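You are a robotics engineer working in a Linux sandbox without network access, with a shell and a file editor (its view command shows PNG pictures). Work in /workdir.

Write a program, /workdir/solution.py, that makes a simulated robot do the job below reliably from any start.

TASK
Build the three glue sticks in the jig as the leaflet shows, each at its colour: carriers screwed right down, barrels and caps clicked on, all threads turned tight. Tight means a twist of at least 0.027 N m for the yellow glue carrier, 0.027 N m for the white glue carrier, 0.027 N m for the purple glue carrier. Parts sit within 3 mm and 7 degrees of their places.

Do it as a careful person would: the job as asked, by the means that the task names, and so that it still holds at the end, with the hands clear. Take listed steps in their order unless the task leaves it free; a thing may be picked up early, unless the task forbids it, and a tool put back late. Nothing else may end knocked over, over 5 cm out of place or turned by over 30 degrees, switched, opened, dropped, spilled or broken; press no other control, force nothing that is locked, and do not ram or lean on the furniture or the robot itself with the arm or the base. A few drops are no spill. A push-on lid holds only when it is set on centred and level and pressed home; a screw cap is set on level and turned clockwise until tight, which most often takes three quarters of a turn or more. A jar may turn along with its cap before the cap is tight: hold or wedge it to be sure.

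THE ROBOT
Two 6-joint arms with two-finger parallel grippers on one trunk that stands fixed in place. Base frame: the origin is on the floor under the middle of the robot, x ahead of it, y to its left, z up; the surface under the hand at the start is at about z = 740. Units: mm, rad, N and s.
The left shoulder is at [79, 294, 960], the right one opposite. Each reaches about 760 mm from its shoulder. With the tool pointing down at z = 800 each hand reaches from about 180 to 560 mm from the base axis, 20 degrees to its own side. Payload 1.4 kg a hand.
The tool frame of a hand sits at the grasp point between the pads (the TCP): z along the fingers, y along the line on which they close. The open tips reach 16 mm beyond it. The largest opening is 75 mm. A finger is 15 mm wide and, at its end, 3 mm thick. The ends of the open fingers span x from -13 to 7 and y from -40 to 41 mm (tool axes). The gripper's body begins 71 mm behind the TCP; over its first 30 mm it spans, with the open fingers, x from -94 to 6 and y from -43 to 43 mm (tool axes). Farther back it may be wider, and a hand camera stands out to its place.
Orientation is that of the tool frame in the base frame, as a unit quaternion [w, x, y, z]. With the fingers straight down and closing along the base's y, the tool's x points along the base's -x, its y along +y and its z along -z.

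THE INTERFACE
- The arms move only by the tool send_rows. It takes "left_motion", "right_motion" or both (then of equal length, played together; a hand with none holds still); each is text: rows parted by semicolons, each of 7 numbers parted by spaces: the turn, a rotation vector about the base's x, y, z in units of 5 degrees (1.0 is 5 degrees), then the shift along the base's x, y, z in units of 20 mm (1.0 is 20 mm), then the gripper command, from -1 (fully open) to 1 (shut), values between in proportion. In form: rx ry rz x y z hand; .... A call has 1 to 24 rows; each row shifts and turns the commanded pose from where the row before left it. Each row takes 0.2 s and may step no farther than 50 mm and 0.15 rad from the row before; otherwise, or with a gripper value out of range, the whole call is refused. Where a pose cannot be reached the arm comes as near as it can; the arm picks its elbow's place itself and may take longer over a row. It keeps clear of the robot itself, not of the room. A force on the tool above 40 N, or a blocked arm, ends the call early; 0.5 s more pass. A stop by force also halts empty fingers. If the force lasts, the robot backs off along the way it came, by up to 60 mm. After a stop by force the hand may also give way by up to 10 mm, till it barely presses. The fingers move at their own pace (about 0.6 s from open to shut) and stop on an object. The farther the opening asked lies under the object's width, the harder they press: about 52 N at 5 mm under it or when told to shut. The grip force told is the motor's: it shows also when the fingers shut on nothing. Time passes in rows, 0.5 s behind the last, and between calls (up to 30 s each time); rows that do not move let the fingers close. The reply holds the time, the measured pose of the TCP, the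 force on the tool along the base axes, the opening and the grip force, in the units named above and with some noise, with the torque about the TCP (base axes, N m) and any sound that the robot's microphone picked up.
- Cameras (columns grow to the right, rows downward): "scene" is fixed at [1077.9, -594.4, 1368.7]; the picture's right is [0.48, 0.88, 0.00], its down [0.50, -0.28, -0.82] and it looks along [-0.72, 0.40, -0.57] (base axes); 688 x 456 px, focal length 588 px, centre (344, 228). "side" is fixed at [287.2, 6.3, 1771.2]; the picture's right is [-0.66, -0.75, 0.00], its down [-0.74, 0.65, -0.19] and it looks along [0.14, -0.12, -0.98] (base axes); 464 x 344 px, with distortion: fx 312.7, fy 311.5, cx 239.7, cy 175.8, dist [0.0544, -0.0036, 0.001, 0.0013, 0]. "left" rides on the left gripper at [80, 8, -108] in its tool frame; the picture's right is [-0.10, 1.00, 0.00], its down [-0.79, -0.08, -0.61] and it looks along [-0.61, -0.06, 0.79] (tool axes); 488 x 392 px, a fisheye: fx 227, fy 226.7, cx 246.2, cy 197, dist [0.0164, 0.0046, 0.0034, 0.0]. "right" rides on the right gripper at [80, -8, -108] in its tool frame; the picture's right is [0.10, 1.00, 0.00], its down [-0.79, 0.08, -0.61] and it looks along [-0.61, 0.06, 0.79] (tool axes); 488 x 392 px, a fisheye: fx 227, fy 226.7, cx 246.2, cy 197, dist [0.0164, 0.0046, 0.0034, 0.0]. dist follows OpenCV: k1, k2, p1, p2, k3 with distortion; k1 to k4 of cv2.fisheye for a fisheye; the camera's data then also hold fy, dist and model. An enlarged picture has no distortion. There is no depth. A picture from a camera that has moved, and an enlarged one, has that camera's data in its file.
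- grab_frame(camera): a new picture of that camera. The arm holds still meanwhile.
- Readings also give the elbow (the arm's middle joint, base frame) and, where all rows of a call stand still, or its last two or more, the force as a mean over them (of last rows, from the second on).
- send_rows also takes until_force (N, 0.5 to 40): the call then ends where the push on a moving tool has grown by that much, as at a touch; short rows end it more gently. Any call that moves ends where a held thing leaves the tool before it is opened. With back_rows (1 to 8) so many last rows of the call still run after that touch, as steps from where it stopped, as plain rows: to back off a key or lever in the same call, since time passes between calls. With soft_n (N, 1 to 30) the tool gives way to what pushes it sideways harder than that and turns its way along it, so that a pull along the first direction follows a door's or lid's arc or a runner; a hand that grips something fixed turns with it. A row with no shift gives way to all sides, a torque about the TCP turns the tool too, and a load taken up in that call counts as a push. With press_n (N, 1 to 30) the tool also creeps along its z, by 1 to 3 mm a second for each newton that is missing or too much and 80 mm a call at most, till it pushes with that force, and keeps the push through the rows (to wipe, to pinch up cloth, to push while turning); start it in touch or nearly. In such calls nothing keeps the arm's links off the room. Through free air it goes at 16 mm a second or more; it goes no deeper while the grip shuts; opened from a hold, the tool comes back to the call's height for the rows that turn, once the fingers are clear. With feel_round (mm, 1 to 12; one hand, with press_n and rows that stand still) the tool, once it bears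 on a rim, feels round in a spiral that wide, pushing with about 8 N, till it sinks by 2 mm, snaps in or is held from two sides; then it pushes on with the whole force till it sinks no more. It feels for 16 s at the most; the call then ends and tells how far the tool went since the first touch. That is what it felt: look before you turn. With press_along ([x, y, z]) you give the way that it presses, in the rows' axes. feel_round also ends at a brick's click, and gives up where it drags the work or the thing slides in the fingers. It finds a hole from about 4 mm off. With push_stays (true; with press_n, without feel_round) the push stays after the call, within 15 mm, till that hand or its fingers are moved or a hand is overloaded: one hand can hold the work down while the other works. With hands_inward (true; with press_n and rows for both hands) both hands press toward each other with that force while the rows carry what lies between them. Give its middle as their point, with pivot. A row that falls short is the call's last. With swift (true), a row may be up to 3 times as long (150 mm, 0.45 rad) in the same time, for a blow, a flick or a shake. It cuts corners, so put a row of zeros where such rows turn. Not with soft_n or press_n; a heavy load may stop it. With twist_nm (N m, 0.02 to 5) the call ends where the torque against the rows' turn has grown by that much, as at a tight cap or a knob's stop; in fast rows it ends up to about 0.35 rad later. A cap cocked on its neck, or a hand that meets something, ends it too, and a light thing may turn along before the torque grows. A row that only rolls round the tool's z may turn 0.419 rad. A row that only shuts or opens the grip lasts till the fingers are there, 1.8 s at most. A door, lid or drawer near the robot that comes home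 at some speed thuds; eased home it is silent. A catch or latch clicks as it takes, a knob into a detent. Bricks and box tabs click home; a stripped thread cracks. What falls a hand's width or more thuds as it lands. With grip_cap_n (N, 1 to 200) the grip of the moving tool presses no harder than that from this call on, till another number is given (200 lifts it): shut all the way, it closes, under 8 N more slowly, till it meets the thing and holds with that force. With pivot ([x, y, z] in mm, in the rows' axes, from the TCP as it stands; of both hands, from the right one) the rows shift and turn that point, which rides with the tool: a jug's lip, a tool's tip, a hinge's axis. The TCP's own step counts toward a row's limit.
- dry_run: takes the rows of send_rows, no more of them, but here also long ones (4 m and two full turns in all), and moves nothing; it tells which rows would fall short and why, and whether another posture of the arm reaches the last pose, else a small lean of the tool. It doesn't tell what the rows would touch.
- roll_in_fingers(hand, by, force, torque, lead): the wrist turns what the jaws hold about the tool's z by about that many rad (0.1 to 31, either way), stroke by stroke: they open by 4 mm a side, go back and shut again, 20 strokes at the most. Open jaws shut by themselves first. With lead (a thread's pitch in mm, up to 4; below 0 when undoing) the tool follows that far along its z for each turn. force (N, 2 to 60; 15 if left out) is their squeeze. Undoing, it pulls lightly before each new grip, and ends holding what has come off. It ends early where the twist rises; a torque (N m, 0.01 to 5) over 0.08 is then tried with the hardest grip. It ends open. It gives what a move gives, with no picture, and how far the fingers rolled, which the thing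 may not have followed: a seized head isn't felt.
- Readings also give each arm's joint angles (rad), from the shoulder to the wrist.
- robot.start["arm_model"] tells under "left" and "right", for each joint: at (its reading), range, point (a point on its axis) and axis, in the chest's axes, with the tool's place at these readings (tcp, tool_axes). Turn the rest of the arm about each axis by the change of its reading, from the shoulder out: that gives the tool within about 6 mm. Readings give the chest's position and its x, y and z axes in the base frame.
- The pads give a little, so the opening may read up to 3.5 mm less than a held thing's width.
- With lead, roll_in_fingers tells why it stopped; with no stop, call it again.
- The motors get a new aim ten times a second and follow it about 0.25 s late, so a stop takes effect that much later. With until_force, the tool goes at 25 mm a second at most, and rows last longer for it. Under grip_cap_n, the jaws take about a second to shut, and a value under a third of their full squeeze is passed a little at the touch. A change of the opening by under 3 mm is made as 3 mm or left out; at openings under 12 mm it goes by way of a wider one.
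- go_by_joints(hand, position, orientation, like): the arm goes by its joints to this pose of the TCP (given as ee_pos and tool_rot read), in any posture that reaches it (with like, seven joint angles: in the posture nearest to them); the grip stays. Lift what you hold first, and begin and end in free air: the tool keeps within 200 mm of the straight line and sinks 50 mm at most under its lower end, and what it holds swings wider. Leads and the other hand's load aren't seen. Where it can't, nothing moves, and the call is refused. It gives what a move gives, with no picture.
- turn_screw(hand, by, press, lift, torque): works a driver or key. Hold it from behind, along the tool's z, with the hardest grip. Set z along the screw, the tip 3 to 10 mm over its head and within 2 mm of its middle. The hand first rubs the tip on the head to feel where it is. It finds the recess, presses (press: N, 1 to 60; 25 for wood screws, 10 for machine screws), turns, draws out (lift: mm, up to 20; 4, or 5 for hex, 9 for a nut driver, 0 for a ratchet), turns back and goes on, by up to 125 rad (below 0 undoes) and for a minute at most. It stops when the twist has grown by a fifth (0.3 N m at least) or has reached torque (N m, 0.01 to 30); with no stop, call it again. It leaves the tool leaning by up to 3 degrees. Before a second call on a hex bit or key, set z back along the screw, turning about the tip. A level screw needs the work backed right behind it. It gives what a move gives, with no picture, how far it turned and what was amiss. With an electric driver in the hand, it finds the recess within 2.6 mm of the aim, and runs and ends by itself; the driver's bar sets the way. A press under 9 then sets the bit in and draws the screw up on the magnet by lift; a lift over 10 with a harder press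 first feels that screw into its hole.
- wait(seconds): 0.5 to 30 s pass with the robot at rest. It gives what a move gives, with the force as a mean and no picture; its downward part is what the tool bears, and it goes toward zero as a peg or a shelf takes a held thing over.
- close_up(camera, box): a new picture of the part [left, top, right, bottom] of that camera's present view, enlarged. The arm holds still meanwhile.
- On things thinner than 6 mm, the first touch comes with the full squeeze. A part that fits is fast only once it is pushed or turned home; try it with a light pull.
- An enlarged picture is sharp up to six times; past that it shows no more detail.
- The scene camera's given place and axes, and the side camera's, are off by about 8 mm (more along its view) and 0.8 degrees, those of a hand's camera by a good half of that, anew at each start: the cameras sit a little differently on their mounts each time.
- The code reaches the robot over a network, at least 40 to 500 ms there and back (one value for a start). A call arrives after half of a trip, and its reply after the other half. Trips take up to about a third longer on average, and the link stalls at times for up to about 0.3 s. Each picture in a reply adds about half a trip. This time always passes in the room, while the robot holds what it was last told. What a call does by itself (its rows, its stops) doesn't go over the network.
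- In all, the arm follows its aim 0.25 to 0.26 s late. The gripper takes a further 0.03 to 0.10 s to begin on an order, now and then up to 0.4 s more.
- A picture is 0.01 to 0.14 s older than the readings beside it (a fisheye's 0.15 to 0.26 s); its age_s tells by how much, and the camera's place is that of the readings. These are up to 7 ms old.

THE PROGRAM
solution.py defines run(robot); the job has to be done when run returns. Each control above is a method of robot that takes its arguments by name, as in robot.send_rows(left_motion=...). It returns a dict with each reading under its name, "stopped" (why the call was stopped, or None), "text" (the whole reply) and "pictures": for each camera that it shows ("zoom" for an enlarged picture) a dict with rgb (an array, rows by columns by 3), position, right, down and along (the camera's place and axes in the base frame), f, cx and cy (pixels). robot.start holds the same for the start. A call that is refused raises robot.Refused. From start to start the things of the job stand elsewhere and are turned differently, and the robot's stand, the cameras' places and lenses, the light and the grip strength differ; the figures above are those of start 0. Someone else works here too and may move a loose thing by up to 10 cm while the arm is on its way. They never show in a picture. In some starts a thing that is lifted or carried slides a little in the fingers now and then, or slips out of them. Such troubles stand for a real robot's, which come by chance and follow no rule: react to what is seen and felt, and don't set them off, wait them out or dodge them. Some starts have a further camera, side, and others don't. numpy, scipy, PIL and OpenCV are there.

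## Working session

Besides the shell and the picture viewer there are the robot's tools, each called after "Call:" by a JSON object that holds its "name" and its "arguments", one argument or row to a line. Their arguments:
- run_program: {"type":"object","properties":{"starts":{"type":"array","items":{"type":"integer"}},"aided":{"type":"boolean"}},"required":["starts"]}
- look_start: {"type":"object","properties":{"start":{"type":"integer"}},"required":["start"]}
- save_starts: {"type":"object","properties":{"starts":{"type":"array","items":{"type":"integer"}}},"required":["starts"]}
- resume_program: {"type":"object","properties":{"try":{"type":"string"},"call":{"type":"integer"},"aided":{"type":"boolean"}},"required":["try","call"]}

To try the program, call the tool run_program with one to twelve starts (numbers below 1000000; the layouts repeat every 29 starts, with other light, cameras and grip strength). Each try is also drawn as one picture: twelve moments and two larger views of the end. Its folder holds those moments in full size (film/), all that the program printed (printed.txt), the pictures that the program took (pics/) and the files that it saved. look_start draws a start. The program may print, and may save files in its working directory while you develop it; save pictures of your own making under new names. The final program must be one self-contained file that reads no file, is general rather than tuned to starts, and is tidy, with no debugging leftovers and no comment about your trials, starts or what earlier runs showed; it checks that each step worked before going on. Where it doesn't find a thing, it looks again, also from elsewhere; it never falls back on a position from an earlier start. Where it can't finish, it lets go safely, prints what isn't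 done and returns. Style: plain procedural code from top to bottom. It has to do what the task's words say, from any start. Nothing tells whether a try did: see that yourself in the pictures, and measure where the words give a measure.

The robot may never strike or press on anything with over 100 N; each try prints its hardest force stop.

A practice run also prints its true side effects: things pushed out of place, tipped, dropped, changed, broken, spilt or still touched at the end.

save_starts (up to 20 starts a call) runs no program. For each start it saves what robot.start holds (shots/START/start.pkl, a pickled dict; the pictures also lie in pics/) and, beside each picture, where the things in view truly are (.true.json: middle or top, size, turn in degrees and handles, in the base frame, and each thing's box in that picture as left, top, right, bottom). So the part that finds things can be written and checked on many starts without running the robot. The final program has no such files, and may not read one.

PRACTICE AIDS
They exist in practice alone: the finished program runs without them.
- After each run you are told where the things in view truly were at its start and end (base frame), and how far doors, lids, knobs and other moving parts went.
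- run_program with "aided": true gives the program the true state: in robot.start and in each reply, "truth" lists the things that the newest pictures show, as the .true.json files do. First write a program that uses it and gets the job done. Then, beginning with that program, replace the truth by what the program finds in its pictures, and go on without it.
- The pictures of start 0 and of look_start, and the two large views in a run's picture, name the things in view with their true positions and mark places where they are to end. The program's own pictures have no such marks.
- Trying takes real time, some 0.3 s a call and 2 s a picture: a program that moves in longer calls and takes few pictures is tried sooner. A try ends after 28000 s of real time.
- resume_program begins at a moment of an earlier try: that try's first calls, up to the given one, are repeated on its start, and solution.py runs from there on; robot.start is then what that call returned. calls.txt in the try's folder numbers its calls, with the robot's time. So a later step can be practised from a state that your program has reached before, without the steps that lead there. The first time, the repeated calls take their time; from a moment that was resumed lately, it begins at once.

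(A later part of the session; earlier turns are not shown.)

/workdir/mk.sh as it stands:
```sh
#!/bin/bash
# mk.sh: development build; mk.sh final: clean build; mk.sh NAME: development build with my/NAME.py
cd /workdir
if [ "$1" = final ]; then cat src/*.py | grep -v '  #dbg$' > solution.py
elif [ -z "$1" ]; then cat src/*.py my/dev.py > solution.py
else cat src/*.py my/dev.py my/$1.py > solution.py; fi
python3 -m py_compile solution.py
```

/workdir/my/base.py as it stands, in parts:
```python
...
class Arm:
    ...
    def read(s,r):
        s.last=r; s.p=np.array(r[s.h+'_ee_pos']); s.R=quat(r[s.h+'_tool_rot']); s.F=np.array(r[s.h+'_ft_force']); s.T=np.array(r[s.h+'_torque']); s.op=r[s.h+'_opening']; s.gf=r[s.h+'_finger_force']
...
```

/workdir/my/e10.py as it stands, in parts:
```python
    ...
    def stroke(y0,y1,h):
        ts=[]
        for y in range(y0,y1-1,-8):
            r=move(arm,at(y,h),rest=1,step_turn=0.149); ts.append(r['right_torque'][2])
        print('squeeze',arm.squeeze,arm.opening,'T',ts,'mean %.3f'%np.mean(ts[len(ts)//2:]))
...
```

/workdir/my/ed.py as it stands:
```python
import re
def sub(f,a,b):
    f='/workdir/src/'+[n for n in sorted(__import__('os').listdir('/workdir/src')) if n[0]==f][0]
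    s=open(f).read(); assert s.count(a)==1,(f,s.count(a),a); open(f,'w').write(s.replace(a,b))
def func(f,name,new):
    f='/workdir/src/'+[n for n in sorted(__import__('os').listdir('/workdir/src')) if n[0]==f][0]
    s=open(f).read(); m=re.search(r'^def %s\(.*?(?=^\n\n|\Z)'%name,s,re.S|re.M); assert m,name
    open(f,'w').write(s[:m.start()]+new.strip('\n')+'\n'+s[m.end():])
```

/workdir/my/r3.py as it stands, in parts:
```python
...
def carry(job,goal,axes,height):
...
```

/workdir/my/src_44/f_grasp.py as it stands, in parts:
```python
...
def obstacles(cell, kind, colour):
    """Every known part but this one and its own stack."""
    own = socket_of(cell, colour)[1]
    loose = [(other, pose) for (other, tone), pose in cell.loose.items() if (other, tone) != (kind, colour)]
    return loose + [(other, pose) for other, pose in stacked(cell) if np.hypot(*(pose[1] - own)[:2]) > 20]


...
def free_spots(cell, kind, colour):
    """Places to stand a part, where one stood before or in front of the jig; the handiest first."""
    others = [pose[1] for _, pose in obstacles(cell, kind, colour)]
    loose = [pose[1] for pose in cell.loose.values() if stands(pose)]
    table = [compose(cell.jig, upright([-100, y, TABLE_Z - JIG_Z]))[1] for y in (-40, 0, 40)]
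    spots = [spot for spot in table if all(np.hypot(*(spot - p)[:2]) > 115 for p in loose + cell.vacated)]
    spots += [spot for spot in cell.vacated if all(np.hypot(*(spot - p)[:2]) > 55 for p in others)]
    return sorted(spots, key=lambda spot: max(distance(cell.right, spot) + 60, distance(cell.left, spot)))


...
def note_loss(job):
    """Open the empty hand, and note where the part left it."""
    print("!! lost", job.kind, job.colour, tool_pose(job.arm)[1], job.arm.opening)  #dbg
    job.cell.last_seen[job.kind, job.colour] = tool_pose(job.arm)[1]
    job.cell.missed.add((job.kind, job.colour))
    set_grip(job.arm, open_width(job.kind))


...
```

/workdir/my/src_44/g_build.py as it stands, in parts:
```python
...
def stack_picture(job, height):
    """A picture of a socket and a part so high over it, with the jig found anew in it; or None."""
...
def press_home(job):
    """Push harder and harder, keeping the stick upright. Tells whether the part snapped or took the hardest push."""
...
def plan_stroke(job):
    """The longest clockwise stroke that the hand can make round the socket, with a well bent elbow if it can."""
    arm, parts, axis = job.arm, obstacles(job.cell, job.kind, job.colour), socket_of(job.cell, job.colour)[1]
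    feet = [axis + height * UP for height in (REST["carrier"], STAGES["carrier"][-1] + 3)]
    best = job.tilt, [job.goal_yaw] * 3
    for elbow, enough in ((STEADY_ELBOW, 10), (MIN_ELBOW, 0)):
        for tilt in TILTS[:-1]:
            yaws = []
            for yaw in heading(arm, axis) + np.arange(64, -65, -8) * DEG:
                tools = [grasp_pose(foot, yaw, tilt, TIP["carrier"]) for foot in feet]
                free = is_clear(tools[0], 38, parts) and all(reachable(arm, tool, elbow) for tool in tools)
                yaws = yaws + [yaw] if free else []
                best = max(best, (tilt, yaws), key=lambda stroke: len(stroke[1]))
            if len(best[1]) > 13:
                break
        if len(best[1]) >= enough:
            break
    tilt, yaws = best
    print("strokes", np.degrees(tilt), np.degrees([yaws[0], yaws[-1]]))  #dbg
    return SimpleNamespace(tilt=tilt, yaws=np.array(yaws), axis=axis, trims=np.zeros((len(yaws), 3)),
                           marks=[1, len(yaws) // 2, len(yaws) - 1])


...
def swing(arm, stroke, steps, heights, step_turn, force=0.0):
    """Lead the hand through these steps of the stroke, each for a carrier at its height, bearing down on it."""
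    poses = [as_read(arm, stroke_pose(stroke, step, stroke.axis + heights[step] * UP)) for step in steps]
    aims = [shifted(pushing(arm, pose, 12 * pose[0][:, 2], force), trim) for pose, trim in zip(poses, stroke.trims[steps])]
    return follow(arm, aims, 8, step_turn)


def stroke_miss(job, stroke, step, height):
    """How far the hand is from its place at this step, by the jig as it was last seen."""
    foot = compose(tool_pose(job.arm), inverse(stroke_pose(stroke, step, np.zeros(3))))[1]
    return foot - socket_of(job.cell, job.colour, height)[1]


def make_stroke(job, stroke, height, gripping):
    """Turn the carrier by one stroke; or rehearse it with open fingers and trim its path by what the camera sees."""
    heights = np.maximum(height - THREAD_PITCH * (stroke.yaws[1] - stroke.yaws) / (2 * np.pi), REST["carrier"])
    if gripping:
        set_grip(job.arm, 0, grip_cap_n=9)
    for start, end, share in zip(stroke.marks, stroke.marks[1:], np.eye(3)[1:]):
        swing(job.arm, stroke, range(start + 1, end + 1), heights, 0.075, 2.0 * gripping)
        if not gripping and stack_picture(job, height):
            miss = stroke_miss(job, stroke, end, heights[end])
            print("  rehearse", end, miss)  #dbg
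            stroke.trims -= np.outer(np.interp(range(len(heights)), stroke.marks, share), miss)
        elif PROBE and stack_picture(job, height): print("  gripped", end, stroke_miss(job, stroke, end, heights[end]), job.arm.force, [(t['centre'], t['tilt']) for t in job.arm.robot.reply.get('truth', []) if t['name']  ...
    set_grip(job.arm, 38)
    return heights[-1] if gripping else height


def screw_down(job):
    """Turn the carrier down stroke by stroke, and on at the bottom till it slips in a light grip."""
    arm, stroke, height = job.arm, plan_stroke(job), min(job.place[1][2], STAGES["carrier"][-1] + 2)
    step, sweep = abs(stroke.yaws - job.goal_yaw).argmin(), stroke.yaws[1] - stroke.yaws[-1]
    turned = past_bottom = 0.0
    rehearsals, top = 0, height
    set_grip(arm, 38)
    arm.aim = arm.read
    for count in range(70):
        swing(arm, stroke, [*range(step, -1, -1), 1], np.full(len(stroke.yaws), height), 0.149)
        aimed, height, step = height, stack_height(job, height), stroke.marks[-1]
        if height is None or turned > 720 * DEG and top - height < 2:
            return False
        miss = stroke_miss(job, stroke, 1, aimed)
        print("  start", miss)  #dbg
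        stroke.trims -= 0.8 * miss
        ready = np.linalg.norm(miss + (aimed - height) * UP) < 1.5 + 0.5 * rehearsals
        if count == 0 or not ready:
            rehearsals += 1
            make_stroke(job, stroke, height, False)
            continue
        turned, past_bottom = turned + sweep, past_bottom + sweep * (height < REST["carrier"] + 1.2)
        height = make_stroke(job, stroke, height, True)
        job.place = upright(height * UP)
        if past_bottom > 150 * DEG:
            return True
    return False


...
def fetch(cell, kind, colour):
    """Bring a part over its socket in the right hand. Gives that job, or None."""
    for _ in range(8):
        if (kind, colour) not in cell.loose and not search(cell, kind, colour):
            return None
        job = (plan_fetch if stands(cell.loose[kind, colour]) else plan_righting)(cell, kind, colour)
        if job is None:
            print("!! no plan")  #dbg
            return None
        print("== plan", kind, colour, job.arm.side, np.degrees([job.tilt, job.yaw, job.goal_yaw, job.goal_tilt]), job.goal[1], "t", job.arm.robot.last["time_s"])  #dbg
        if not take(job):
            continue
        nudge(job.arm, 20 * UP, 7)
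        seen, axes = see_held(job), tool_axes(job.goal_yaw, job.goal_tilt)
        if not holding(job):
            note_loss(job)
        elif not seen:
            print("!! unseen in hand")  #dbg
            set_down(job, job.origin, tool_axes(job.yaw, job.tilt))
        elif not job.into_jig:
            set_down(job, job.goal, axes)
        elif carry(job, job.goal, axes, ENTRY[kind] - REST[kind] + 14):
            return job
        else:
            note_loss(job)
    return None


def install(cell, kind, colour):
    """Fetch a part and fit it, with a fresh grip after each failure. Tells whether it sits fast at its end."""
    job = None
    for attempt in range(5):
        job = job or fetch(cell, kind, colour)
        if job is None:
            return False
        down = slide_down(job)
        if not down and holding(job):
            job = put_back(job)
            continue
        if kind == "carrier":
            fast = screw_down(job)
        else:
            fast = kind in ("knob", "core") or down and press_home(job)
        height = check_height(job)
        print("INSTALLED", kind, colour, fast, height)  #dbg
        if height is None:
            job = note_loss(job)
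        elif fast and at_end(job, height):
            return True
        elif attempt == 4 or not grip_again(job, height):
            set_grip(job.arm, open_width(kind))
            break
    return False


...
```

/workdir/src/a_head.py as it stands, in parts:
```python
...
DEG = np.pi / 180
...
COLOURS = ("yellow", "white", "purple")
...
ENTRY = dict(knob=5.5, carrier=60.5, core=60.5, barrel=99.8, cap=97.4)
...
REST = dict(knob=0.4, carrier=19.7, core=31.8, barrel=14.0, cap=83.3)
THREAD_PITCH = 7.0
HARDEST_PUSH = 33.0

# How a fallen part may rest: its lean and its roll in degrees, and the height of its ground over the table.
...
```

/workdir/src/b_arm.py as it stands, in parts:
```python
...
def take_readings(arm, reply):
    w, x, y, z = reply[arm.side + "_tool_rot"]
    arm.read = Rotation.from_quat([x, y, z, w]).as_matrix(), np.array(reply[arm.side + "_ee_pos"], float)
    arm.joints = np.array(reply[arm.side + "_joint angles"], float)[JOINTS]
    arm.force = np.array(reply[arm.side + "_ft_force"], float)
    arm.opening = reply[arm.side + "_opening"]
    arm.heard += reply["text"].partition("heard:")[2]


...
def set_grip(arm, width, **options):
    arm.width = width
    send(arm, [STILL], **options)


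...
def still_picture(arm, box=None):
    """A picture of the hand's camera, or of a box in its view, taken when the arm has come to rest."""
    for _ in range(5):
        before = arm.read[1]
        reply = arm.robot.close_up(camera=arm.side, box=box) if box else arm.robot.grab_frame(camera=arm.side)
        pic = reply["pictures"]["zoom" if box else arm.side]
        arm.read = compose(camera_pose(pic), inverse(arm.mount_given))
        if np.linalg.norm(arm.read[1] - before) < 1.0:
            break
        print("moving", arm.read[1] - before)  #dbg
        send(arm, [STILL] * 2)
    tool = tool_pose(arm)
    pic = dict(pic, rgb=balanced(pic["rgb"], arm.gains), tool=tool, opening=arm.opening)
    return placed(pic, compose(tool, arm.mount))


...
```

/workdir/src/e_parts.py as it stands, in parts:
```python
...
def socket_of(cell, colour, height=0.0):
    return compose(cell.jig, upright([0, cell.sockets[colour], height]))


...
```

```bash
cd /workdir && cat > my/x.py <<'E'
from ed import *
sub('b','''        if np.linalg.norm(arm.read[1] - before) < 1.0:''','''        if np.linalg.norm(arm.read[1] - before) < 1.7:''')
sub('b','''    arm.opening = reply[''','''    arm.twist = reply[arm.side + "_torque"][2]
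    arm.opening = reply[''')
sub('a','''HARDEST_PUSH = 33.0
''','''TIGHT_TWIST = 0.03
HARDEST_PUSH = 33.0
''')
sub('g','''                           marks=[1, len(yaws) // 2, len(yaws) - 1])
''','''                           marks=[1, len(yaws) // 2, len(yaws) - 1], free_twists=[0.04], overtwist=0.0)
''')
func('g','make_stroke','''
def stroke_heights(stroke, height):
    """How the thread takes the carrier down from this height in the course of a stroke."""
    return np.maximum(height - THREAD_PITCH * (stroke.yaws[1] - stroke.yaws) / (2 * np.pi), REST["carrier"])


def rehearse(job, stroke, height):
    """Make a stroke with open fingers, and trim its path by what the camera sees."""
    heights = stroke_heights(stroke, height)
    for start, end, share in zip(stroke.marks, stroke.marks[1:], np.eye(3)[1:]):
        swing(job.arm, stroke, range(start + 1, end + 1), heights, 0.075)
        if stack_picture(job, height):
            miss = stroke_miss(job, stroke, end, heights[end])
            print("  rehearse", end, miss)  #dbg
            stroke.trims -= np.outer(np.interp(range(len(heights)), stroke.marks, share), miss)


def felt_tight(stroke):
    """Whether the twists at the bottom have together passed the tight one by more than the joints' friction can."""
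    return stroke.overtwist > 0.07


def make_stroke(job, stroke, height):
    """Turn the carrier by one stroke in a light grip, or till it feels tight. Gives its height then."""
    arm, heights = job.arm, stroke_heights(stroke, height)
    set_grip(arm, 0, grip_cap_n=9)
    for start, end in zip(stroke.marks, stroke.marks[1:]):
        swing(arm, stroke, range(start + 1, end + 1), heights, 0.075, 2.0)
        if heights[end] > REST["carrier"] + 1.2:
            stroke.free_twists.append(arm.twist)
        else:
            stroke.overtwist += max(arm.twist - np.median(stroke.free_twists) - TIGHT_TWIST, 0)
            print("  twist %.2f free %.2f sum %.2f h %.1f from %.1f" % (arm.twist, np.median(stroke.free_twists), stroke.overtwist, heights[end], height))  #dbg
        if felt_tight(stroke):
            break
    set_grip(arm, 38)
    return heights[end]
''')
sub('g','''    """Turn the carrier down stroke by stroke, and on at the bottom till it slips in a light grip."""''',
'''    """Turn the carrier down stroke by stroke, till it feels tight at the bottom or has slipped there in the grip."""''')
sub('g','''            make_stroke(job, stroke, height, False)
''','''            rehearse(job, stroke, height)
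''')
sub('g','''        height = make_stroke(job, stroke, height, True)
''','''        height = make_stroke(job, stroke, height)
''')
sub('g','''        if past_bottom > 150 * DEG:''','''        if felt_tight(stroke) or past_bottom > 150 * DEG:''')
sub('g','''    """Bring a part over its socket in the right hand. Gives that job, or None."""''','''    """Take a part and carry it to its socket with the right hand. Gives that job, or None."""''')
sub('g','''        elif carry(job, job.goal, axes, ENTRY[kind] - REST[kind] + 14):
            return job
        else:
            note_loss(job)
''','''        else:
            carry(job, job.goal, axes, ENTRY[kind] - REST[kind] + 14)
            return job
''')
sub('g','''        if kind == "carrier":
            fast = screw_down(job)
        else:
            fast = kind in ("knob", "core") or down and press_home(job)
''','''        fasten = screw_down if kind == "carrier" else press_home
        fast = kind in ("knob", "core") or down and fasten(job)
''')
sub('f','''    others = [pose[1] for _, pose in obstacles(cell, kind, colour)]
''','''    others = [pose[1] for _, pose in obstacles(cell, kind, colour)] + [socket_of(cell, tone)[1] for tone in COLOURS]
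''')
E
cd my && python3 x.py && cd .. && ./mk.sh && cat my/r3.py && cat my/sm.py
```

```text
real_carry=carry
DROPS={}
def carry(job,goal,axes,height):
    key=job.kind,job.colour
    if key in DROPS and stands(goal):
        share=DROPS.pop(key); arm=job.arm
        over=tool_for(job,raised_to(goal,clear_level(job.cell)),axes); here=tool_pose(arm)
        mid=turn(share*turn_of(over[0]@here[0].T))@here[0], np.r_[(here[1]+share*(over[1]-here[1]))[:2],over[1][2]]
        travel(arm,drawn_in(arm,mid,EASY_ELBOW),over[1][2])
        set_grip(arm,2*radius_of(job.kind)+4); send(arm,[STILL]*3); set_grip(arm,0)
        print('!! DROPPED',key,'at',tool_pose(arm)[1])
    return real_carry(job,goal,axes,height)
def body(robot):
    rng=np.random.default_rng(int(abs(sum(robot.start['right_ee_pos']))*10))
    DROPS['knob',COLOURS[rng.integers(3)]]=rng.uniform(0.1,0.45)
    for c in rng.choice(COLOURS,2,replace=False): DROPS['cap',str(c)]=rng.uniform(0.1,0.6)
    print('DROPS',DROPS)
    real_run(robot)
import sys,glob,re
for d in sorted(glob.glob('/workdir/runs/%03d_start*'%int(sys.argv[1]))):
    try: L=open(d+'/out.txt').read().split('\n')
    except Exception: print(d,'no out'); continue
    ins=[l.split() for l in L if l.startswith('INSTALLED')]
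    print(d.split('/')[-1],'inst',len(ins),'bad',[' '.join(i[1:4])+' '+i[4][:5] for i in ins if i[3]!='True' or i[4]=='None'],'plans',sum(l.startswith('== plan') for l in L),'left',sum(l.startswith('== plan') and 'left' in l for l in L),
      'sights',sum(' sight ' in l for l in L),'caught',[l.split()[1] for l in L if l.startswith('caught')],'press',[l.split()[1] for l in L if l.startswith('pressed')],[l for l in L if l.startswith('END')])
    shown=0
    for i,l in enumerate(L):
        if shown<9 and ((l.startswith('  [') and not l.endswith('heard: snap')) or l.startswith(('Not done','!!','PICTURE')) or 'Error' in l or 'Refused' in l) or l.startswith('Not done'): shown+=1; print('    L%d'%(i+1),re.sub(' +',' ',re.sub(r'T \[.*?\] ','',l))[:int(sys.argv[2]) if len(sys.argv)>2 else 200])
```

Call:
{"name": "run_program", "arguments": {
  "starts": [216,214,221,222,223,224,225,226,227,228,229,230]
}}

```text
start 216: the program ran to its end; ended at 1627 s after 1030 calls; force stops 0; side effects: none; picture: runs/050_start216/film.png
truly, at the start (base frame, mm): yellow twist knob middle [492.0, 181.0, 774.0], turned -109.0 degrees; yellow glue core middle [544.0, 84.0, 778.0], turned -109.0 degrees; white twist knob middle [468.0, 110.0, 774.0], turned -109.0 degrees; white glue core middle [592.0, 226.0, 778.0], turned -109.0 degrees; purple twist knob middle [516.0, 252.0, 774.0], turned -109.0 degrees; purple glue core middle [568.0, 155.0, 778.0], turned -109.0 degrees; yellow glue carrier middle [392.0, 136.0, 750.0], turned -109.0 degrees; yellow stick barrel middle [513.0, -413.0, 786.0], turned -89.0 degrees; yellow sample cap middle [400.0, -491.0, 758.0], turned -89.0 degrees; white glue carrier middle [416.0, 207.0, 750.0], turned -109.0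 degrees; white stick barrel middle [511.0, -338.0, 786.0], turned -89.0 degrees; white sample cap middle [396.0, -341.0, 758.0], turned -89.0 degrees; purple glue carrier middle [440.0, 278.0, 750.0], turned -109.0 degrees; purple stick barrel middle [515.0, -488.0, 786.0], turned -89.0 degrees; purple sample cap middle [398.0, -416.0, 758.0], turned -89.0 degrees; kitting tray middle [453.0, -414.0, 745.0], turned -89.0 degrees
truly, at the end (base frame, mm): yellow twist knob middle [470.0, -70.0, 783.0], turned -150.0 degrees; yellow glue core middle [469.0, -71.0, 818.0], turned -122.0 degrees; white twist knob middle [470.0, -150.0, 783.0], turned -151.0 degrees; white glue core middle [470.0, -151.0, 818.0], turned -167.0 degrees; purple twist knob middle [470.0, -230.0, 783.0], turned -151.0 degrees; purple glue core middle [470.0, -231.0, 818.0], turned -169.0 degrees; yellow glue carrier middle [470.0, -70.0, 778.0], turned 47.0 degrees; yellow stick barrel middle [470.0, -70.0, 808.0], turned -44.0 degrees; yellow sample cap middle [470.0, -70.0, 851.0], turned -28.0 degrees; white glue carrier middle [470.0, -150.0, 778.0], turned 19.0 degrees; white stick barrel middle [470.0, -150.0, 808.0], turned -63.0 degrees; white sample cap middle [470.0, -150.0, 851.0], turned -60.0 degrees; purple glue carrier middle [470.0, -230.0, 778.0], turned -3.0 degrees; purple stick barrel middle [470.0, -230.0, 808.0], turned -56.0 degrees; purple sample cap middle [470.0, -230.0, 851.0], turned -60.0 degrees; kitting tray middle [453.0, -414.0, 745.0], turned -89.0 degrees

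start 214: the program ran to its end; ended at 2272 s after 1232 calls; force stops 0; side effects: none; picture: runs/050_start214/film.png
truly, at the start (base frame, mm): yellow twist knob middle [501.0, 216.0, 774.0], turned -104.0 degrees; yellow glue core middle [560.0, 124.0, 778.0], turned -104.0 degrees; white twist knob middle [482.0, 144.0, 774.0], turned -104.0 degrees; white glue core middle [597.0, 269.0, 778.0], turned -104.0 degrees; purple twist knob middle [519.0, 289.0, 774.0], turned -104.0 degrees; purple glue core middle [578.0, 196.0, 778.0], turned -104.0 degrees; yellow glue carrier middle [405.0, 163.0, 750.0], turned -104.0 degrees; yellow stick barrel middle [570.0, -413.0, 786.0], turned -88.0 degrees; yellow sample cap middle [457.0, -492.0, 758.0], turned -88.0 degrees; white glue carrier middle [423.0, 236.0, 750.0], turned -104.0 degrees; white stick barrel middle [567.0, -338.0, 786.0], turned -88.0 degrees; white sample cap middle [452.0, -342.0, 758.0], turned -88.0 degrees; purple glue carrier middle [442.0, 309.0, 750.0], turned -104.0 degrees; purple stick barrel middle [572.0, -488.0, 786.0], turned -88.0 degrees; purple sample cap middle [455.0, -417.0, 758.0], turned -88.0 degrees; kitting tray middle [501.0, 216.0, 745.0], turned -104.0 degrees
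truly, at the end (base frame, mm): yellow twist knob middle [570.0, -21.0, 782.0], turned -150.0 degrees; yellow glue core middle [570.0, -20.0, 818.0], turned -129.0 degrees; white twist knob middle [569.0, -100.0, 783.0], turned -150.0 degrees; white glue core middle [570.0, -101.0, 818.0], turned -151.0 degrees; purple twist knob middle [570.0, -181.0, 783.0], turned -150.0 degrees; purple glue core middle [570.0, -181.0, 818.0], turned -152.0 degrees; yellow glue carrier middle [570.0, -21.0, 778.0], turned 51.0 degrees; yellow stick barrel middle [570.0, -21.0, 808.0], turned -46.0 degrees; yellow sample cap middle [570.0, -21.0, 850.0], turned -31.0 degrees; white glue carrier middle [569.0, -100.0, 778.0], turned 35.0 degrees; white stick barrel middle [569.0, -100.0, 808.0], turned -60.0 degrees; white sample cap middle [569.0, -100.0, 851.0], turned -60.0 degrees; purple glue carrier middle [570.0, -181.0, 778.0], turned 17.0 degrees; purple stick barrel middle [570.0, -181.0, 808.0], turned -54.0 degrees; purple sample cap middle [570.0, -181.0, 851.0], turned -59.0 degrees; kitting tray middle [510.0, -415.0, 745.0], turned -88.0 degrees

start 221: the program ran to its end; ended at 1913 s after 1083 calls; force stops 0; side effects: none; picture: runs/050_start221/film.png
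truly, at the start (base frame, mm): yellow twist knob middle [462.0, 161.0, 774.0], turned -91.0 degrees; yellow glue core middle [540.0, 84.0, 778.0], turned -91.0 degrees; white twist knob middle [460.0, 86.0, 774.0], turned -91.0 degrees; white glue core middle [544.0, 234.0, 778.0], turned -91.0 degrees; purple twist knob middle [464.0, 236.0, 774.0], turned -91.0 degrees; purple glue core middle [542.0, 159.0, 778.0], turned -91.0 degrees; yellow glue carrier middle [380.0, 88.0, 750.0], turned -91.0 degrees; yellow stick barrel middle [569.0, -398.0, 786.0], turned -73.0 degrees; yellow sample cap middle [482.0, -504.0, 758.0], turned -73.0 degrees; white glue carrier middle [382.0, 163.0, 750.0], turned -91.0 degrees; white stick barrel middle [547.0, -326.0, 786.0], turned -73.0 degrees; white sample cap middle [437.0, -360.0, 758.0], turned -73.0 degrees; purple glue carrier middle [384.0, 238.0, 750.0], turned -91.0 degrees; purple stick barrel middle [592.0, -469.0, 786.0], turned -73.0 degrees; purple sample cap middle [459.0, -432.0, 758.0], turned -73.0 degrees; kitting tray middle [462.0, 161.0, 745.0], turned -91.0 degrees
truly, at the end (base frame, mm): yellow twist knob middle [520.0, -70.0, 783.0], turned -150.0 degrees; yellow glue core middle [519.0, -70.0, 818.0], turned -118.0 degrees; white twist knob middle [520.0, -150.0, 783.0], turned -152.0 degrees; white glue core middle [520.0, -150.0, 818.0], turned -138.0 degrees; purple twist knob middle [520.0, -230.0, 782.0], turned -150.0 degrees; purple glue core middle [519.0, -231.0, 818.0], turned -139.0 degrees; yellow glue carrier middle [520.0, -70.0, 778.0], turned 64.0 degrees; yellow stick barrel middle [520.0, -70.0, 808.0], turned -34.0 degrees; yellow sample cap middle [520.0, -70.0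, 851.0], turned -19.0 degrees; white glue carrier middle [520.0, -150.0, 778.0], turned 49.0 degrees; white stick barrel middle [520.0, -150.0, 808.0], turned -51.0 degrees; white sample cap middle [520.0, -150.0, 851.0], turned -44.0 degrees; purple glue carrier middle [520.0, -230.0, 778.0], turned 32.0 degrees; purple stick barrel middle [520.0, -231.0, 808.0], turned -46.0 degrees; purple sample cap middle [520.0, -231.0, 850.0], turned -45.0 degrees; kitting tray middle [512.0, -416.0, 745.0], turned -73.0 degrees

start 222: the program ran to its end; ended at 1706 s after 1076 calls; force stops 0; side effects: none; picture: runs/050_start222/film.png
truly, at the start (base frame, mm): yellow twist knob middle [466.0, 165.0, 774.0], turned -93.0 degrees; yellow glue core middle [541.0, 85.0, 778.0], turned -93.0 degrees; white twist knob middle [461.0, 90.0, 774.0], turned -93.0 degrees; white glue core middle [550.0, 235.0, 778.0], turned -93.0 degrees; purple twist knob middle [470.0, 240.0, 774.0], turned -93.0 degrees; purple glue core middle [546.0, 160.0, 778.0], turned -93.0 degrees; yellow glue carrier middle [381.0, 95.0, 750.0], turned -93.0 degrees; yellow stick barrel middle [497.0, -499.0, 786.0], turned -106.0 degrees; yellow sample cap middle [366.0, -540.0, 758.0], turned -106.0 degrees; white glue carrier middle [386.0, 170.0, 750.0], turned -93.0 degrees; white stick barrel middle [517.0, -427.0, 786.0], turned -106.0 degrees; white sample cap middle [407.0, -396.0, 758.0], turned -106.0 degrees; purple glue carrier middle [390.0, 245.0, 750.0], turned -93.0 degrees; purple stick barrel middle [476.0, -571.0, 786.0], turned -106.0 degrees; purple sample cap middle [386.0, -468.0, 758.0], turned -106.0 degrees; kitting tray middle [439.0, -483.0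, 745.0], turned -106.0 degrees
truly, at the end (base frame, mm): yellow twist knob middle [470.0, -70.0, 783.0], turned -151.0 degrees; yellow glue core middle [469.0, -70.0, 818.0], turned -126.0 degrees; white twist knob middle [470.0, -150.0, 783.0], turned -150.0 degrees; white glue core middle [470.0, -151.0, 818.0], turned -151.0 degrees; purple twist knob middle [470.0, -230.0, 782.0], turned -150.0 degrees; purple glue core middle [470.0, -230.0, 818.0], turned -152.0 degrees; yellow glue carrier middle [470.0, -70.0, 778.0], turned 64.0 degrees; yellow stick barrel middle [470.0, -70.0, 808.0], turned -51.0 degrees; yellow sample cap middle [470.0, -70.0, 851.0], turned -36.0 degrees; white glue carrier middle [470.0, -150.0, 778.0], turned 51.0 degrees; white stick barrel middle [470.0, -150.0, 808.0], turned -69.0 degrees; white sample cap middle [470.0, -150.0, 851.0], turned -69.0 degrees; purple glue carrier middle [470.0, -230.0, 778.0], turned 19.0 degrees; purple stick barrel middle [469.0, -230.0, 808.0], turned -61.0 degrees; purple sample cap middle [469.0, -230.0, 850.0], turned -68.0 degrees; kitting tray middle [439.0, -483.0, 745.0], turned -106.0 degrees

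start 223: the program ran to its end; ended at 1706 s after 1055 calls; force stops 0; side effects: none; picture: runs/050_start223/film.png
truly, at the start (base frame, mm): yellow twist knob middle [412.0, 205.0, 774.0], turned -97.0 degrees; yellow glue core middle [482.0, 120.0, 778.0], turned -97.0 degrees; white twist knob middle [402.0, 131.0, 774.0], turned -97.0 degrees; white glue core middle [501.0, 269.0, 778.0], turned -97.0 degrees; purple twist knob middle [422.0, 279.0, 774.0], turned -97.0 degrees; purple glue core middle [491.0, 195.0, 778.0], turned -97.0 degrees; yellow glue carrier middle [323.0, 141.0, 750.0], turned -97.0 degrees; yellow stick barrel middle [468.0, -376.0, 786.0], turned -90.0 degrees; yellow sample cap middle [353.0, -451.0, 758.0], turned -90.0 degrees; white glue carrier middle [333.0, 215.0, 750.0], turned -97.0 degrees; white stick barrel middle [468.0, -301.0, 786.0], turned -90.0 degrees; white sample cap middle [353.0, -301.0, 758.0], turned -90.0 degrees; purple glue carrier middle [342.0, 290.0, 750.0], turned -97.0 degrees; purple stick barrel middle [468.0, -451.0, 786.0], turned -90.0 degrees; purple sample cap middle [353.0, -376.0, 758.0], turned -90.0 degrees; kitting tray middle [408.0, -376.0, 745.0], turned -90.0 degrees
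truly, at the end (base frame, mm): yellow twist knob middle [470.0, -21.0, 783.0], turned -91.0 degrees; yellow glue core middle [469.0, -21.0, 818.0], turned -99.0 degrees; white twist knob middle [470.0, -101.0, 783.0], turned -150.0 degrees; white glue core middle [470.0, -100.0, 818.0], turned -157.0 degrees; purple twist knob middle [470.0, -180.0, 782.0], turned -150.0 degrees; purple glue core middle [469.0, -180.0, 818.0], turned -153.0 degrees; yellow glue carrier middle [470.0, -21.0, 778.0], turned 57.0 degrees; yellow stick barrel middle [470.0, -21.0, 808.0], turned -44.0 degrees; yellow sample cap middle [470.0, -21.0, 851.0], turned -26.0 degrees; white glue carrier middle [470.0, -101.0, 778.0], turned 46.0 degrees; white stick barrel middle [470.0, -100.0, 808.0], turned -63.0 degrees; white sample cap middle [470.0, -100.0, 851.0], turned -62.0 degrees; purple glue carrier middle [470.0, -180.0, 778.0], turned 4.0 degrees; purple stick barrel middle [470.0, -180.0, 808.0], turned -52.0 degrees; purple sample cap middle [470.0, -180.0, 850.0], turned -61.0 degrees; kitting tray middle [408.0, -376.0, 745.0], turned -90.0 degrees

start 224: the program ran to its end; ended at 2031 s after 1106 calls; force stops 0; side effects: none; picture: runs/050_start224/film.png
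truly, at the start (base frame, mm): yellow twist knob middle [513.0, 193.0, 774.0], turned -75.0 degrees; yellow glue core middle [610.0, 141.0, 778.0], turned -75.0 degrees; white twist knob middle [532.0, 120.0, 774.0], turned -75.0 degrees; white glue core middle [571.0, 286.0, 778.0], turned -75.0 degrees; purple twist knob middle [494.0, 265.0, 774.0], turned -75.0 degrees; purple glue core middle [591.0, 213.0, 778.0], turned -75.0 degrees; yellow glue carrier middle [455.0, 100.0, 750.0], turned -75.0 degrees; yellow stick barrel middle [519.0, -415.0, 786.0], turned -101.0 degrees; yellow sample cap middle [391.0, -466.0, 758.0], turned -101.0 degrees; white glue carrier middle [436.0, 172.0, 750.0], turned -75.0 degrees; white stick barrel middle [533.0, -342.0, 786.0], turned -101.0 degrees; white sample cap middle [420.0, -319.0, 758.0], turned -101.0 degrees; purple glue carrier middle [417.0, 245.0, 750.0], turned -75.0 degrees; purple stick barrel middle [504.0, -489.0, 786.0], turned -101.0 degrees; purple sample cap middle [406.0, -393.0, 758.0], turned -101.0 degrees; kitting tray middle [460.0, -403.0, 745.0], turned -101.0 degrees
truly, at the end (base frame, mm): yellow twist knob middle [470.0, -21.0, 783.0], turned -90.0 degrees; yellow glue core middle [470.0, -20.0, 818.0], turned -104.0 degrees; white twist knob middle [470.0, -101.0, 783.0], turned -90.0 degrees; white glue core middle [469.0, -101.0, 818.0], turned -136.0 degrees; purple twist knob middle [470.0, -180.0, 783.0], turned -150.0 degrees; purple glue core middle [470.0, -181.0, 818.0], turned -132.0 degrees; yellow glue carrier middle [470.0, -21.0, 778.0], turned 94.0 degrees; yellow stick barrel middle [470.0, -21.0, 808.0], turned -51.0 degrees; yellow sample cap middle [470.0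, -21.0, 851.0], turned -42.0 degrees; white glue carrier middle [470.0, -101.0, 778.0], turned 62.0 degrees; white stick barrel middle [470.0, -101.0, 808.0], turned -68.0 degrees; white sample cap middle [470.0, -101.0, 851.0], turned -72.0 degrees; purple glue carrier middle [470.0, -180.0, 778.0], turned 42.0 degrees; purple stick barrel middle [470.0, -180.0, 808.0], turned -61.0 degrees; purple sample cap middle [470.0, -180.0, 851.0], turned -68.0 degrees; kitting tray middle [460.0, -403.0, 745.0], turned -101.0 degrees

start 225: the program ran to its end; ended at 1965 s after 995 calls; force stops 0; side effects: none; picture: runs/050_start225/film.png
truly, at the start (base frame, mm): yellow twist knob middle [496.0, 64.0, 774.0], turned -94.0 degrees; yellow glue core middle [571.0, -16.0, 778.0], turned -94.0 degrees; white twist knob middle [491.0, -11.0, 774.0], turned -94.0 degrees; white glue core middle [581.0, 133.0, 778.0], turned -94.0 degrees; purple twist knob middle [502.0, 139.0, 774.0], turned -94.0 degrees; purple glue core middle [576.0, 59.0, 778.0], turned -94.0 degrees; yellow glue carrier middle [412.0, -5.0, 750.0], turned -94.0 degrees; yellow stick barrel middle [505.0, -515.0, 786.0], turned -83.0 degrees; yellow sample cap middle [400.0, -604.0, 758.0], turned -83.0 degrees; white glue carrier middle [417.0, 69.0, 750.0], turned -94.0 degrees; white stick barrel middle [496.0, -441.0, 786.0], turned -83.0 degrees; white sample cap middle [381.0, -455.0, 758.0], turned -83.0 degrees; purple glue carrier middle [422.0, 144.0, 750.0], turned -94.0 degrees; purple stick barrel middle [514.0, -590.0, 786.0], turned -83.0 degrees; purple sample cap middle [391.0, -529.0, 758.0], turned -83.0 degrees; kitting tray middle [496.0, 64.0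, 745.0], turned -94.0 degrees
truly, at the end (base frame, mm): yellow twist knob middle [520.0, -120.0, 782.0], turned -150.0 degrees; yellow glue core middle [520.0, -121.0, 818.0], turned -119.0 degrees; white twist knob middle [519.0, -200.0, 783.0], turned -150.0 degrees; white glue core middle [519.0, -200.0, 818.0], turned -145.0 degrees; purple twist knob middle [520.0, -280.0, 782.0], turned -150.0 degrees; purple glue core middle [520.0, -280.0, 818.0], turned -148.0 degrees; yellow glue carrier middle [520.0, -120.0, 778.0], turned 67.0 degrees; yellow stick barrel middle [520.0, -120.0, 808.0], turned -35.0 degrees; yellow sample cap middle [520.0, -120.0, 850.0], turned -20.0 degrees; white glue carrier middle [519.0, -200.0, 778.0], turned 57.0 degrees; white stick barrel middle [519.0, -200.0, 808.0], turned -51.0 degrees; white sample cap middle [519.0, -200.0, 851.0], turned -45.0 degrees; purple glue carrier middle [520.0, -280.0, 778.0], turned 39.0 degrees; purple stick barrel middle [520.0, -280.0, 808.0], turned -49.0 degrees; purple sample cap middle [520.0, -280.0, 850.0], turned -46.0 degrees; kitting tray middle [445.0, -522.0, 745.0], turned -83.0 degrees

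start 226: the program ran to its end; ended at 1801 s after 1024 calls; force stops 0; side effects: none; picture: runs/050_start226/film.png
truly, at the start (base frame, mm): yellow twist knob middle [468.0, 119.0, 774.0], turned -89.0 degrees; yellow glue core middle [550.0, 45.0, 778.0], turned -89.0 degrees; white twist knob middle [470.0, 44.0, 774.0], turned -89.0 degrees; white glue core middle [547.0, 195.0, 778.0], turned -89.0 degrees; purple twist knob middle [467.0, 194.0, 774.0], turned -89.0 degrees; purple glue core middle [548.0, 120.0, 778.0], turned -89.0 degrees; yellow glue carrier middle [390.0, 42.0, 750.0], turned -89.0 degrees; yellow stick barrel middle [566.0, -466.0, 786.0], turned -101.0 degrees; yellow sample cap middle [439.0, -519.0, 758.0], turned -101.0 degrees; white glue carrier middle [388.0, 117.0, 750.0], turned -89.0 degrees; white stick barrel middle [580.0, -393.0, 786.0], turned -101.0 degrees; white sample cap middle [467.0, -371.0, 758.0], turned -101.0 degrees; purple glue carrier middle [387.0, 192.0, 750.0], turned -89.0 degrees; purple stick barrel middle [552.0, -540.0, 786.0], turned -101.0 degrees; purple sample cap middle [453.0, -445.0, 758.0], turned -101.0 degrees; kitting tray middle [468.0, 119.0, 745.0], turned -89.0 degrees
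truly, at the end (base frame, mm): yellow twist knob middle [520.0, -70.0, 782.0], turned -151.0 degrees; yellow glue core middle [520.0, -70.0, 818.0], turned -118.0 degrees; white twist knob middle [520.0, -150.0, 782.0], turned -150.0 degrees; white glue core middle [520.0, -150.0, 818.0], turned -141.0 degrees; purple twist knob middle [520.0, -230.0, 783.0], turned -150.0 degrees; purple glue core middle [520.0, -231.0, 818.0], turned -145.0 degrees; yellow glue carrier middle [520.0, -70.0, 778.0], turned 71.0 degrees; yellow stick barrel middle [520.0, -70.0, 808.0], turned -56.0 degrees; yellow sample cap middle [519.0, -70.0, 850.0], turned -45.0 degrees; white glue carrier middle [520.0, -150.0, 778.0], turned 58.0 degrees; white stick barrel middle [520.0, -150.0, 808.0], turned -72.0 degrees; white sample cap middle [520.0, -150.0, 851.0], turned -72.0 degrees; purple glue carrier middle [520.0, -230.0, 778.0], turned 44.0 degrees; purple stick barrel middle [520.0, -230.0, 808.0], turned -65.0 degrees; purple sample cap middle [520.0, -230.0, 851.0], turned -71.0 degrees; kitting tray middle [507.0, -455.0, 745.0], turned -101.0 degrees

start 227: the program ran to its end; ended at 1569 s after 990 calls; force stops 0; side effects: none; picture: runs/050_start227/film.png
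truly, at the start (base frame, mm): yellow twist knob middle [479.0, 103.0, 774.0], turned -107.0 degrees; yellow glue core middle [533.0, 8.0, 778.0], turned -107.0 degrees; white twist knob middle [457.0, 31.0, 774.0], turned -107.0 degrees; white glue core middle [578.0, 151.0, 778.0], turned -107.0 degrees; purple twist knob middle [501.0, 175.0, 774.0], turned -107.0 degrees; purple glue core middle [555.0, 79.0, 778.0], turned -107.0 degrees; yellow glue carrier middle [380.0, 55.0, 750.0], turned -107.0 degrees; yellow stick barrel middle [531.0, -521.0, 786.0], turned -98.0 degrees; yellow sample cap middle [407.0, -580.0, 758.0], turned -98.0 degrees; white glue carrier middle [403.0, 127.0, 750.0], turned -107.0 degrees; white stick barrel middle [540.0, -446.0, 786.0], turned -98.0 degrees; white sample cap middle [426.0, -431.0, 758.0], turned -98.0 degrees; purple glue carrier middle [425.0, 198.0, 750.0], turned -107.0 degrees; purple stick barrel middle [521.0, -595.0, 786.0], turned -98.0 degrees; purple sample cap middle [417.0, -506.0, 758.0], turned -98.0 degrees; kitting tray middle [479.0, 103.0, 745.0], turned -107.0 degrees
truly, at the end (base frame, mm): yellow twist knob middle [470.0, -120.0, 783.0], turned -150.0 degrees; yellow glue core middle [470.0, -121.0, 818.0], turned -117.0 degrees; white twist knob middle [470.0, -200.0, 783.0], turned -150.0 degrees; white glue core middle [470.0, -200.0, 818.0], turned -159.0 degrees; purple twist knob middle [469.0, -280.0, 783.0], turned -150.0 degrees; purple glue core middle [469.0, -280.0, 818.0], turned -166.0 degrees; yellow glue carrier middle [470.0, -120.0, 778.0], turned 48.0 degrees; yellow stick barrel middle [470.0, -120.0, 808.0], turned -48.0 degrees; yellow sample cap middle [470.0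, -120.0, 851.0], turned -33.0 degrees; white glue carrier middle [470.0, -200.0, 778.0], turned 33.0 degrees; white stick barrel middle [470.0, -200.0, 808.0], turned -66.0 degrees; white sample cap middle [470.0, -200.0, 851.0], turned -64.0 degrees; purple glue carrier middle [469.0, -280.0, 778.0], turned 4.0 degrees; purple stick barrel middle [469.0, -280.0, 808.0], turned -61.0 degrees; purple sample cap middle [469.0, -281.0, 851.0], turned -64.0 degrees; kitting tray middle [471.0, -513.0, 745.0], turned -98.0 degrees

start 228: the program ran to its end; ended at 1548 s after 998 calls; force stops 0; side effects: none; picture: runs/050_start228/film.png
truly, at the start (base frame, mm): yellow twist knob middle [476.0, 83.0, 774.0], turned -64.0 degrees; yellow glue core middle [581.0, 51.0, 778.0], turned -64.0 degrees; white twist knob middle [509.0, 16.0, 774.0], turned -64.0 degrees; white glue core middle [515.0, 186.0, 778.0], turned -64.0 degrees; purple twist knob middle [443.0, 150.0, 774.0], turned -64.0 degrees; purple glue core middle [548.0, 118.0, 778.0], turned -64.0 degrees; yellow glue carrier middle [437.0, -19.0, 750.0], turned -64.0 degrees; yellow stick barrel middle [583.0, -522.0, 786.0], turned -93.0 degrees; yellow sample cap middle [465.0, -591.0, 758.0], turned -93.0 degrees; white glue carrier middle [404.0, 48.0, 750.0], turned -64.0 degrees; white stick barrel middle [587.0, -447.0, 786.0], turned -93.0 degrees; white sample cap middle [473.0, -441.0, 758.0], turned -93.0 degrees; purple glue carrier middle [371.0, 115.0, 750.0], turned -64.0 degrees; purple stick barrel middle [580.0, -597.0, 786.0], turned -93.0 degrees; purple sample cap middle [469.0, -516.0, 758.0], turned -93.0 degrees; kitting tray middle [476.0, 83.0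, 745.0], turned -64.0 degrees
truly, at the end (base frame, mm): yellow twist knob middle [519.0, -120.0, 782.0], turned -90.0 degrees; yellow glue core middle [519.0, -120.0, 818.0], turned -94.0 degrees; white twist knob middle [520.0, -200.0, 782.0], turned -90.0 degrees; white glue core middle [520.0, -200.0, 818.0], turned -112.0 degrees; purple twist knob middle [520.0, -280.0, 782.0], turned -91.0 degrees; purple glue core middle [521.0, -280.0, 818.0], turned -115.0 degrees; yellow glue carrier middle [519.0, -120.0, 778.0], turned 101.0 degrees; yellow stick barrel middle [519.0, -120.0, 808.0], turned -50.0 degrees; yellow sample cap middle [519.0, -120.0, 851.0], turned -37.0 degrees; white glue carrier middle [520.0, -200.0, 778.0], turned 84.0 degrees; white stick barrel middle [520.0, -200.0, 808.0], turned -66.0 degrees; white sample cap middle [520.0, -200.0, 851.0], turned -63.0 degrees; purple glue carrier middle [520.0, -280.0, 778.0], turned 65.0 degrees; purple stick barrel middle [520.0, -280.0, 808.0], turned -61.0 degrees; purple sample cap middle [520.0, -280.0, 851.0], turned -63.0 degrees; kitting tray middle [524.0, -518.0, 745.0], turned -93.0 degrees

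start 229: the program ran to its end; ended at 1665 s after 964 calls; force stops 0; side effects: none; picture: runs/050_start229/film.png
truly, at the start (base frame, mm): yellow twist knob middle [497.0, 80.0, 774.0], turned -75.0 degrees; yellow glue core middle [593.0, 28.0, 778.0], turned -75.0 degrees; white twist knob middle [516.0, 8.0, 774.0], turned -75.0 degrees; white glue core middle [555.0, 173.0, 778.0], turned -75.0 degrees; purple twist knob middle [478.0, 153.0, 774.0], turned -75.0 degrees; purple glue core middle [574.0, 101.0, 778.0], turned -75.0 degrees; yellow glue carrier middle [438.0, -12.0, 750.0], turned -75.0 degrees; yellow stick barrel middle [549.0, -537.0, 786.0], turned -68.0 degrees; yellow sample cap middle [470.0, -649.0, 758.0], turned -68.0 degrees; white glue carrier middle [419.0, 60.0, 750.0], turned -75.0 degrees; white stick barrel middle [522.0, -467.0, 786.0], turned -68.0 degrees; white sample cap middle [415.0, -509.0, 758.0], turned -68.0 degrees; purple glue carrier middle [400.0, 133.0, 750.0], turned -75.0 degrees; purple stick barrel middle [577.0, -606.0, 786.0], turned -68.0 degrees; purple sample cap middle [443.0, -579.0, 758.0], turned -68.0 degrees; kitting tray middle [497.0, 80.0, 745.0], turned -75.0 degrees
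truly, at the end (base frame, mm): yellow twist knob middle [470.0, -170.0, 782.0], turned -90.0 degrees; yellow glue core middle [470.0, -171.0, 818.0], turned -107.0 degrees; white twist knob middle [470.0, -251.0, 783.0], turned -89.0 degrees; white glue core middle [469.0, -251.0, 818.0], turned -128.0 degrees; purple twist knob middle [470.0, -330.0, 783.0], turned -90.0 degrees; purple glue core middle [470.0, -330.0, 818.0], turned -135.0 degrees; yellow glue carrier middle [470.0, -170.0, 778.0], turned 85.0 degrees; yellow stick barrel middle [469.0, -170.0, 808.0], turned -24.0 degrees; yellow sample cap middle [469.0, -171.0, 851.0], turned -10.0 degrees; white glue carrier middle [470.0, -251.0, 778.0], turned 67.0 degrees; white stick barrel middle [470.0, -251.0, 808.0], turned -41.0 degrees; white sample cap middle [470.0, -251.0, 851.0], turned -29.0 degrees; purple glue carrier middle [470.0, -330.0, 778.0], turned 47.0 degrees; purple stick barrel middle [470.0, -330.0, 808.0], turned -40.0 degrees; purple sample cap middle [470.0, -330.0, 851.0], turned -36.0 degrees; kitting tray middle [494.0, -559.0, 745.0], turned -68.0 degrees

start 230: the program ran to its end; ended at 1826 s after 1067 calls; force stops 0; side effects: none; picture: runs/050_start230/film.png
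truly, at the start (base frame, mm): yellow twist knob middle [447.0, 184.0, 774.0], turned -81.0 degrees; yellow glue core middle [538.0, 123.0, 778.0], turned -81.0 degrees; white twist knob middle [459.0, 110.0, 774.0], turned -81.0 degrees; white glue core middle [514.0, 271.0, 778.0], turned -81.0 degrees; purple twist knob middle [435.0, 259.0, 774.0], turned -81.0 degrees; purple glue core middle [526.0, 197.0, 778.0], turned -81.0 degrees; yellow glue carrier middle [380.0, 98.0, 750.0], turned -81.0 degrees; yellow stick barrel middle [534.0, -463.0, 786.0], turned -102.0 degrees; yellow sample cap middle [406.0, -511.0, 758.0], turned -102.0 degrees; white glue carrier middle [368.0, 172.0, 750.0], turned -81.0 degrees; white stick barrel middle [551.0, -389.0, 786.0], turned -102.0 degrees; white sample cap middle [438.0, -365.0, 758.0], turned -102.0 degrees; purple glue carrier middle [356.0, 246.0, 750.0], turned -81.0 degrees; purple stick barrel middle [518.0, -536.0, 786.0], turned -102.0 degrees; purple sample cap middle [422.0, -438.0, 758.0], turned -102.0 degrees; kitting tray middle [476.0, -450.0, 745.0], turned -102.0 degrees
truly, at the end (base frame, mm): yellow twist knob middle [520.0, -70.0, 782.0], turned -150.0 degrees; yellow glue core middle [519.0, -71.0, 818.0], turned -108.0 degrees; white twist knob middle [520.0, -150.0, 783.0], turned -151.0 degrees; white glue core middle [520.0, -151.0, 818.0], turned -135.0 degrees; purple twist knob middle [520.0, -230.0, 783.0], turned -152.0 degrees; purple glue core middle [520.0, -230.0, 818.0], turned -138.0 degrees; yellow glue carrier middle [520.0, -70.0, 778.0], turned 74.0 degrees; yellow stick barrel middle [520.0, -70.0, 808.0], turned -55.0 degrees; yellow sample cap middle [520.0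, -71.0, 851.0], turned -44.0 degrees; white glue carrier middle [520.0, -150.0, 778.0], turned 62.0 degrees; white stick barrel middle [520.0, -150.0, 808.0], turned -74.0 degrees; white sample cap middle [520.0, -150.0, 851.0], turned -74.0 degrees; purple glue carrier middle [520.0, -230.0, 778.0], turned 40.0 degrees; purple stick barrel middle [520.0, -230.0, 808.0], turned -67.0 degrees; purple sample cap middle [520.0, -230.0, 851.0], turned -72.0 degrees; kitting tray middle [476.0, -450.0, 745.0], turned -102.0 degrees
```

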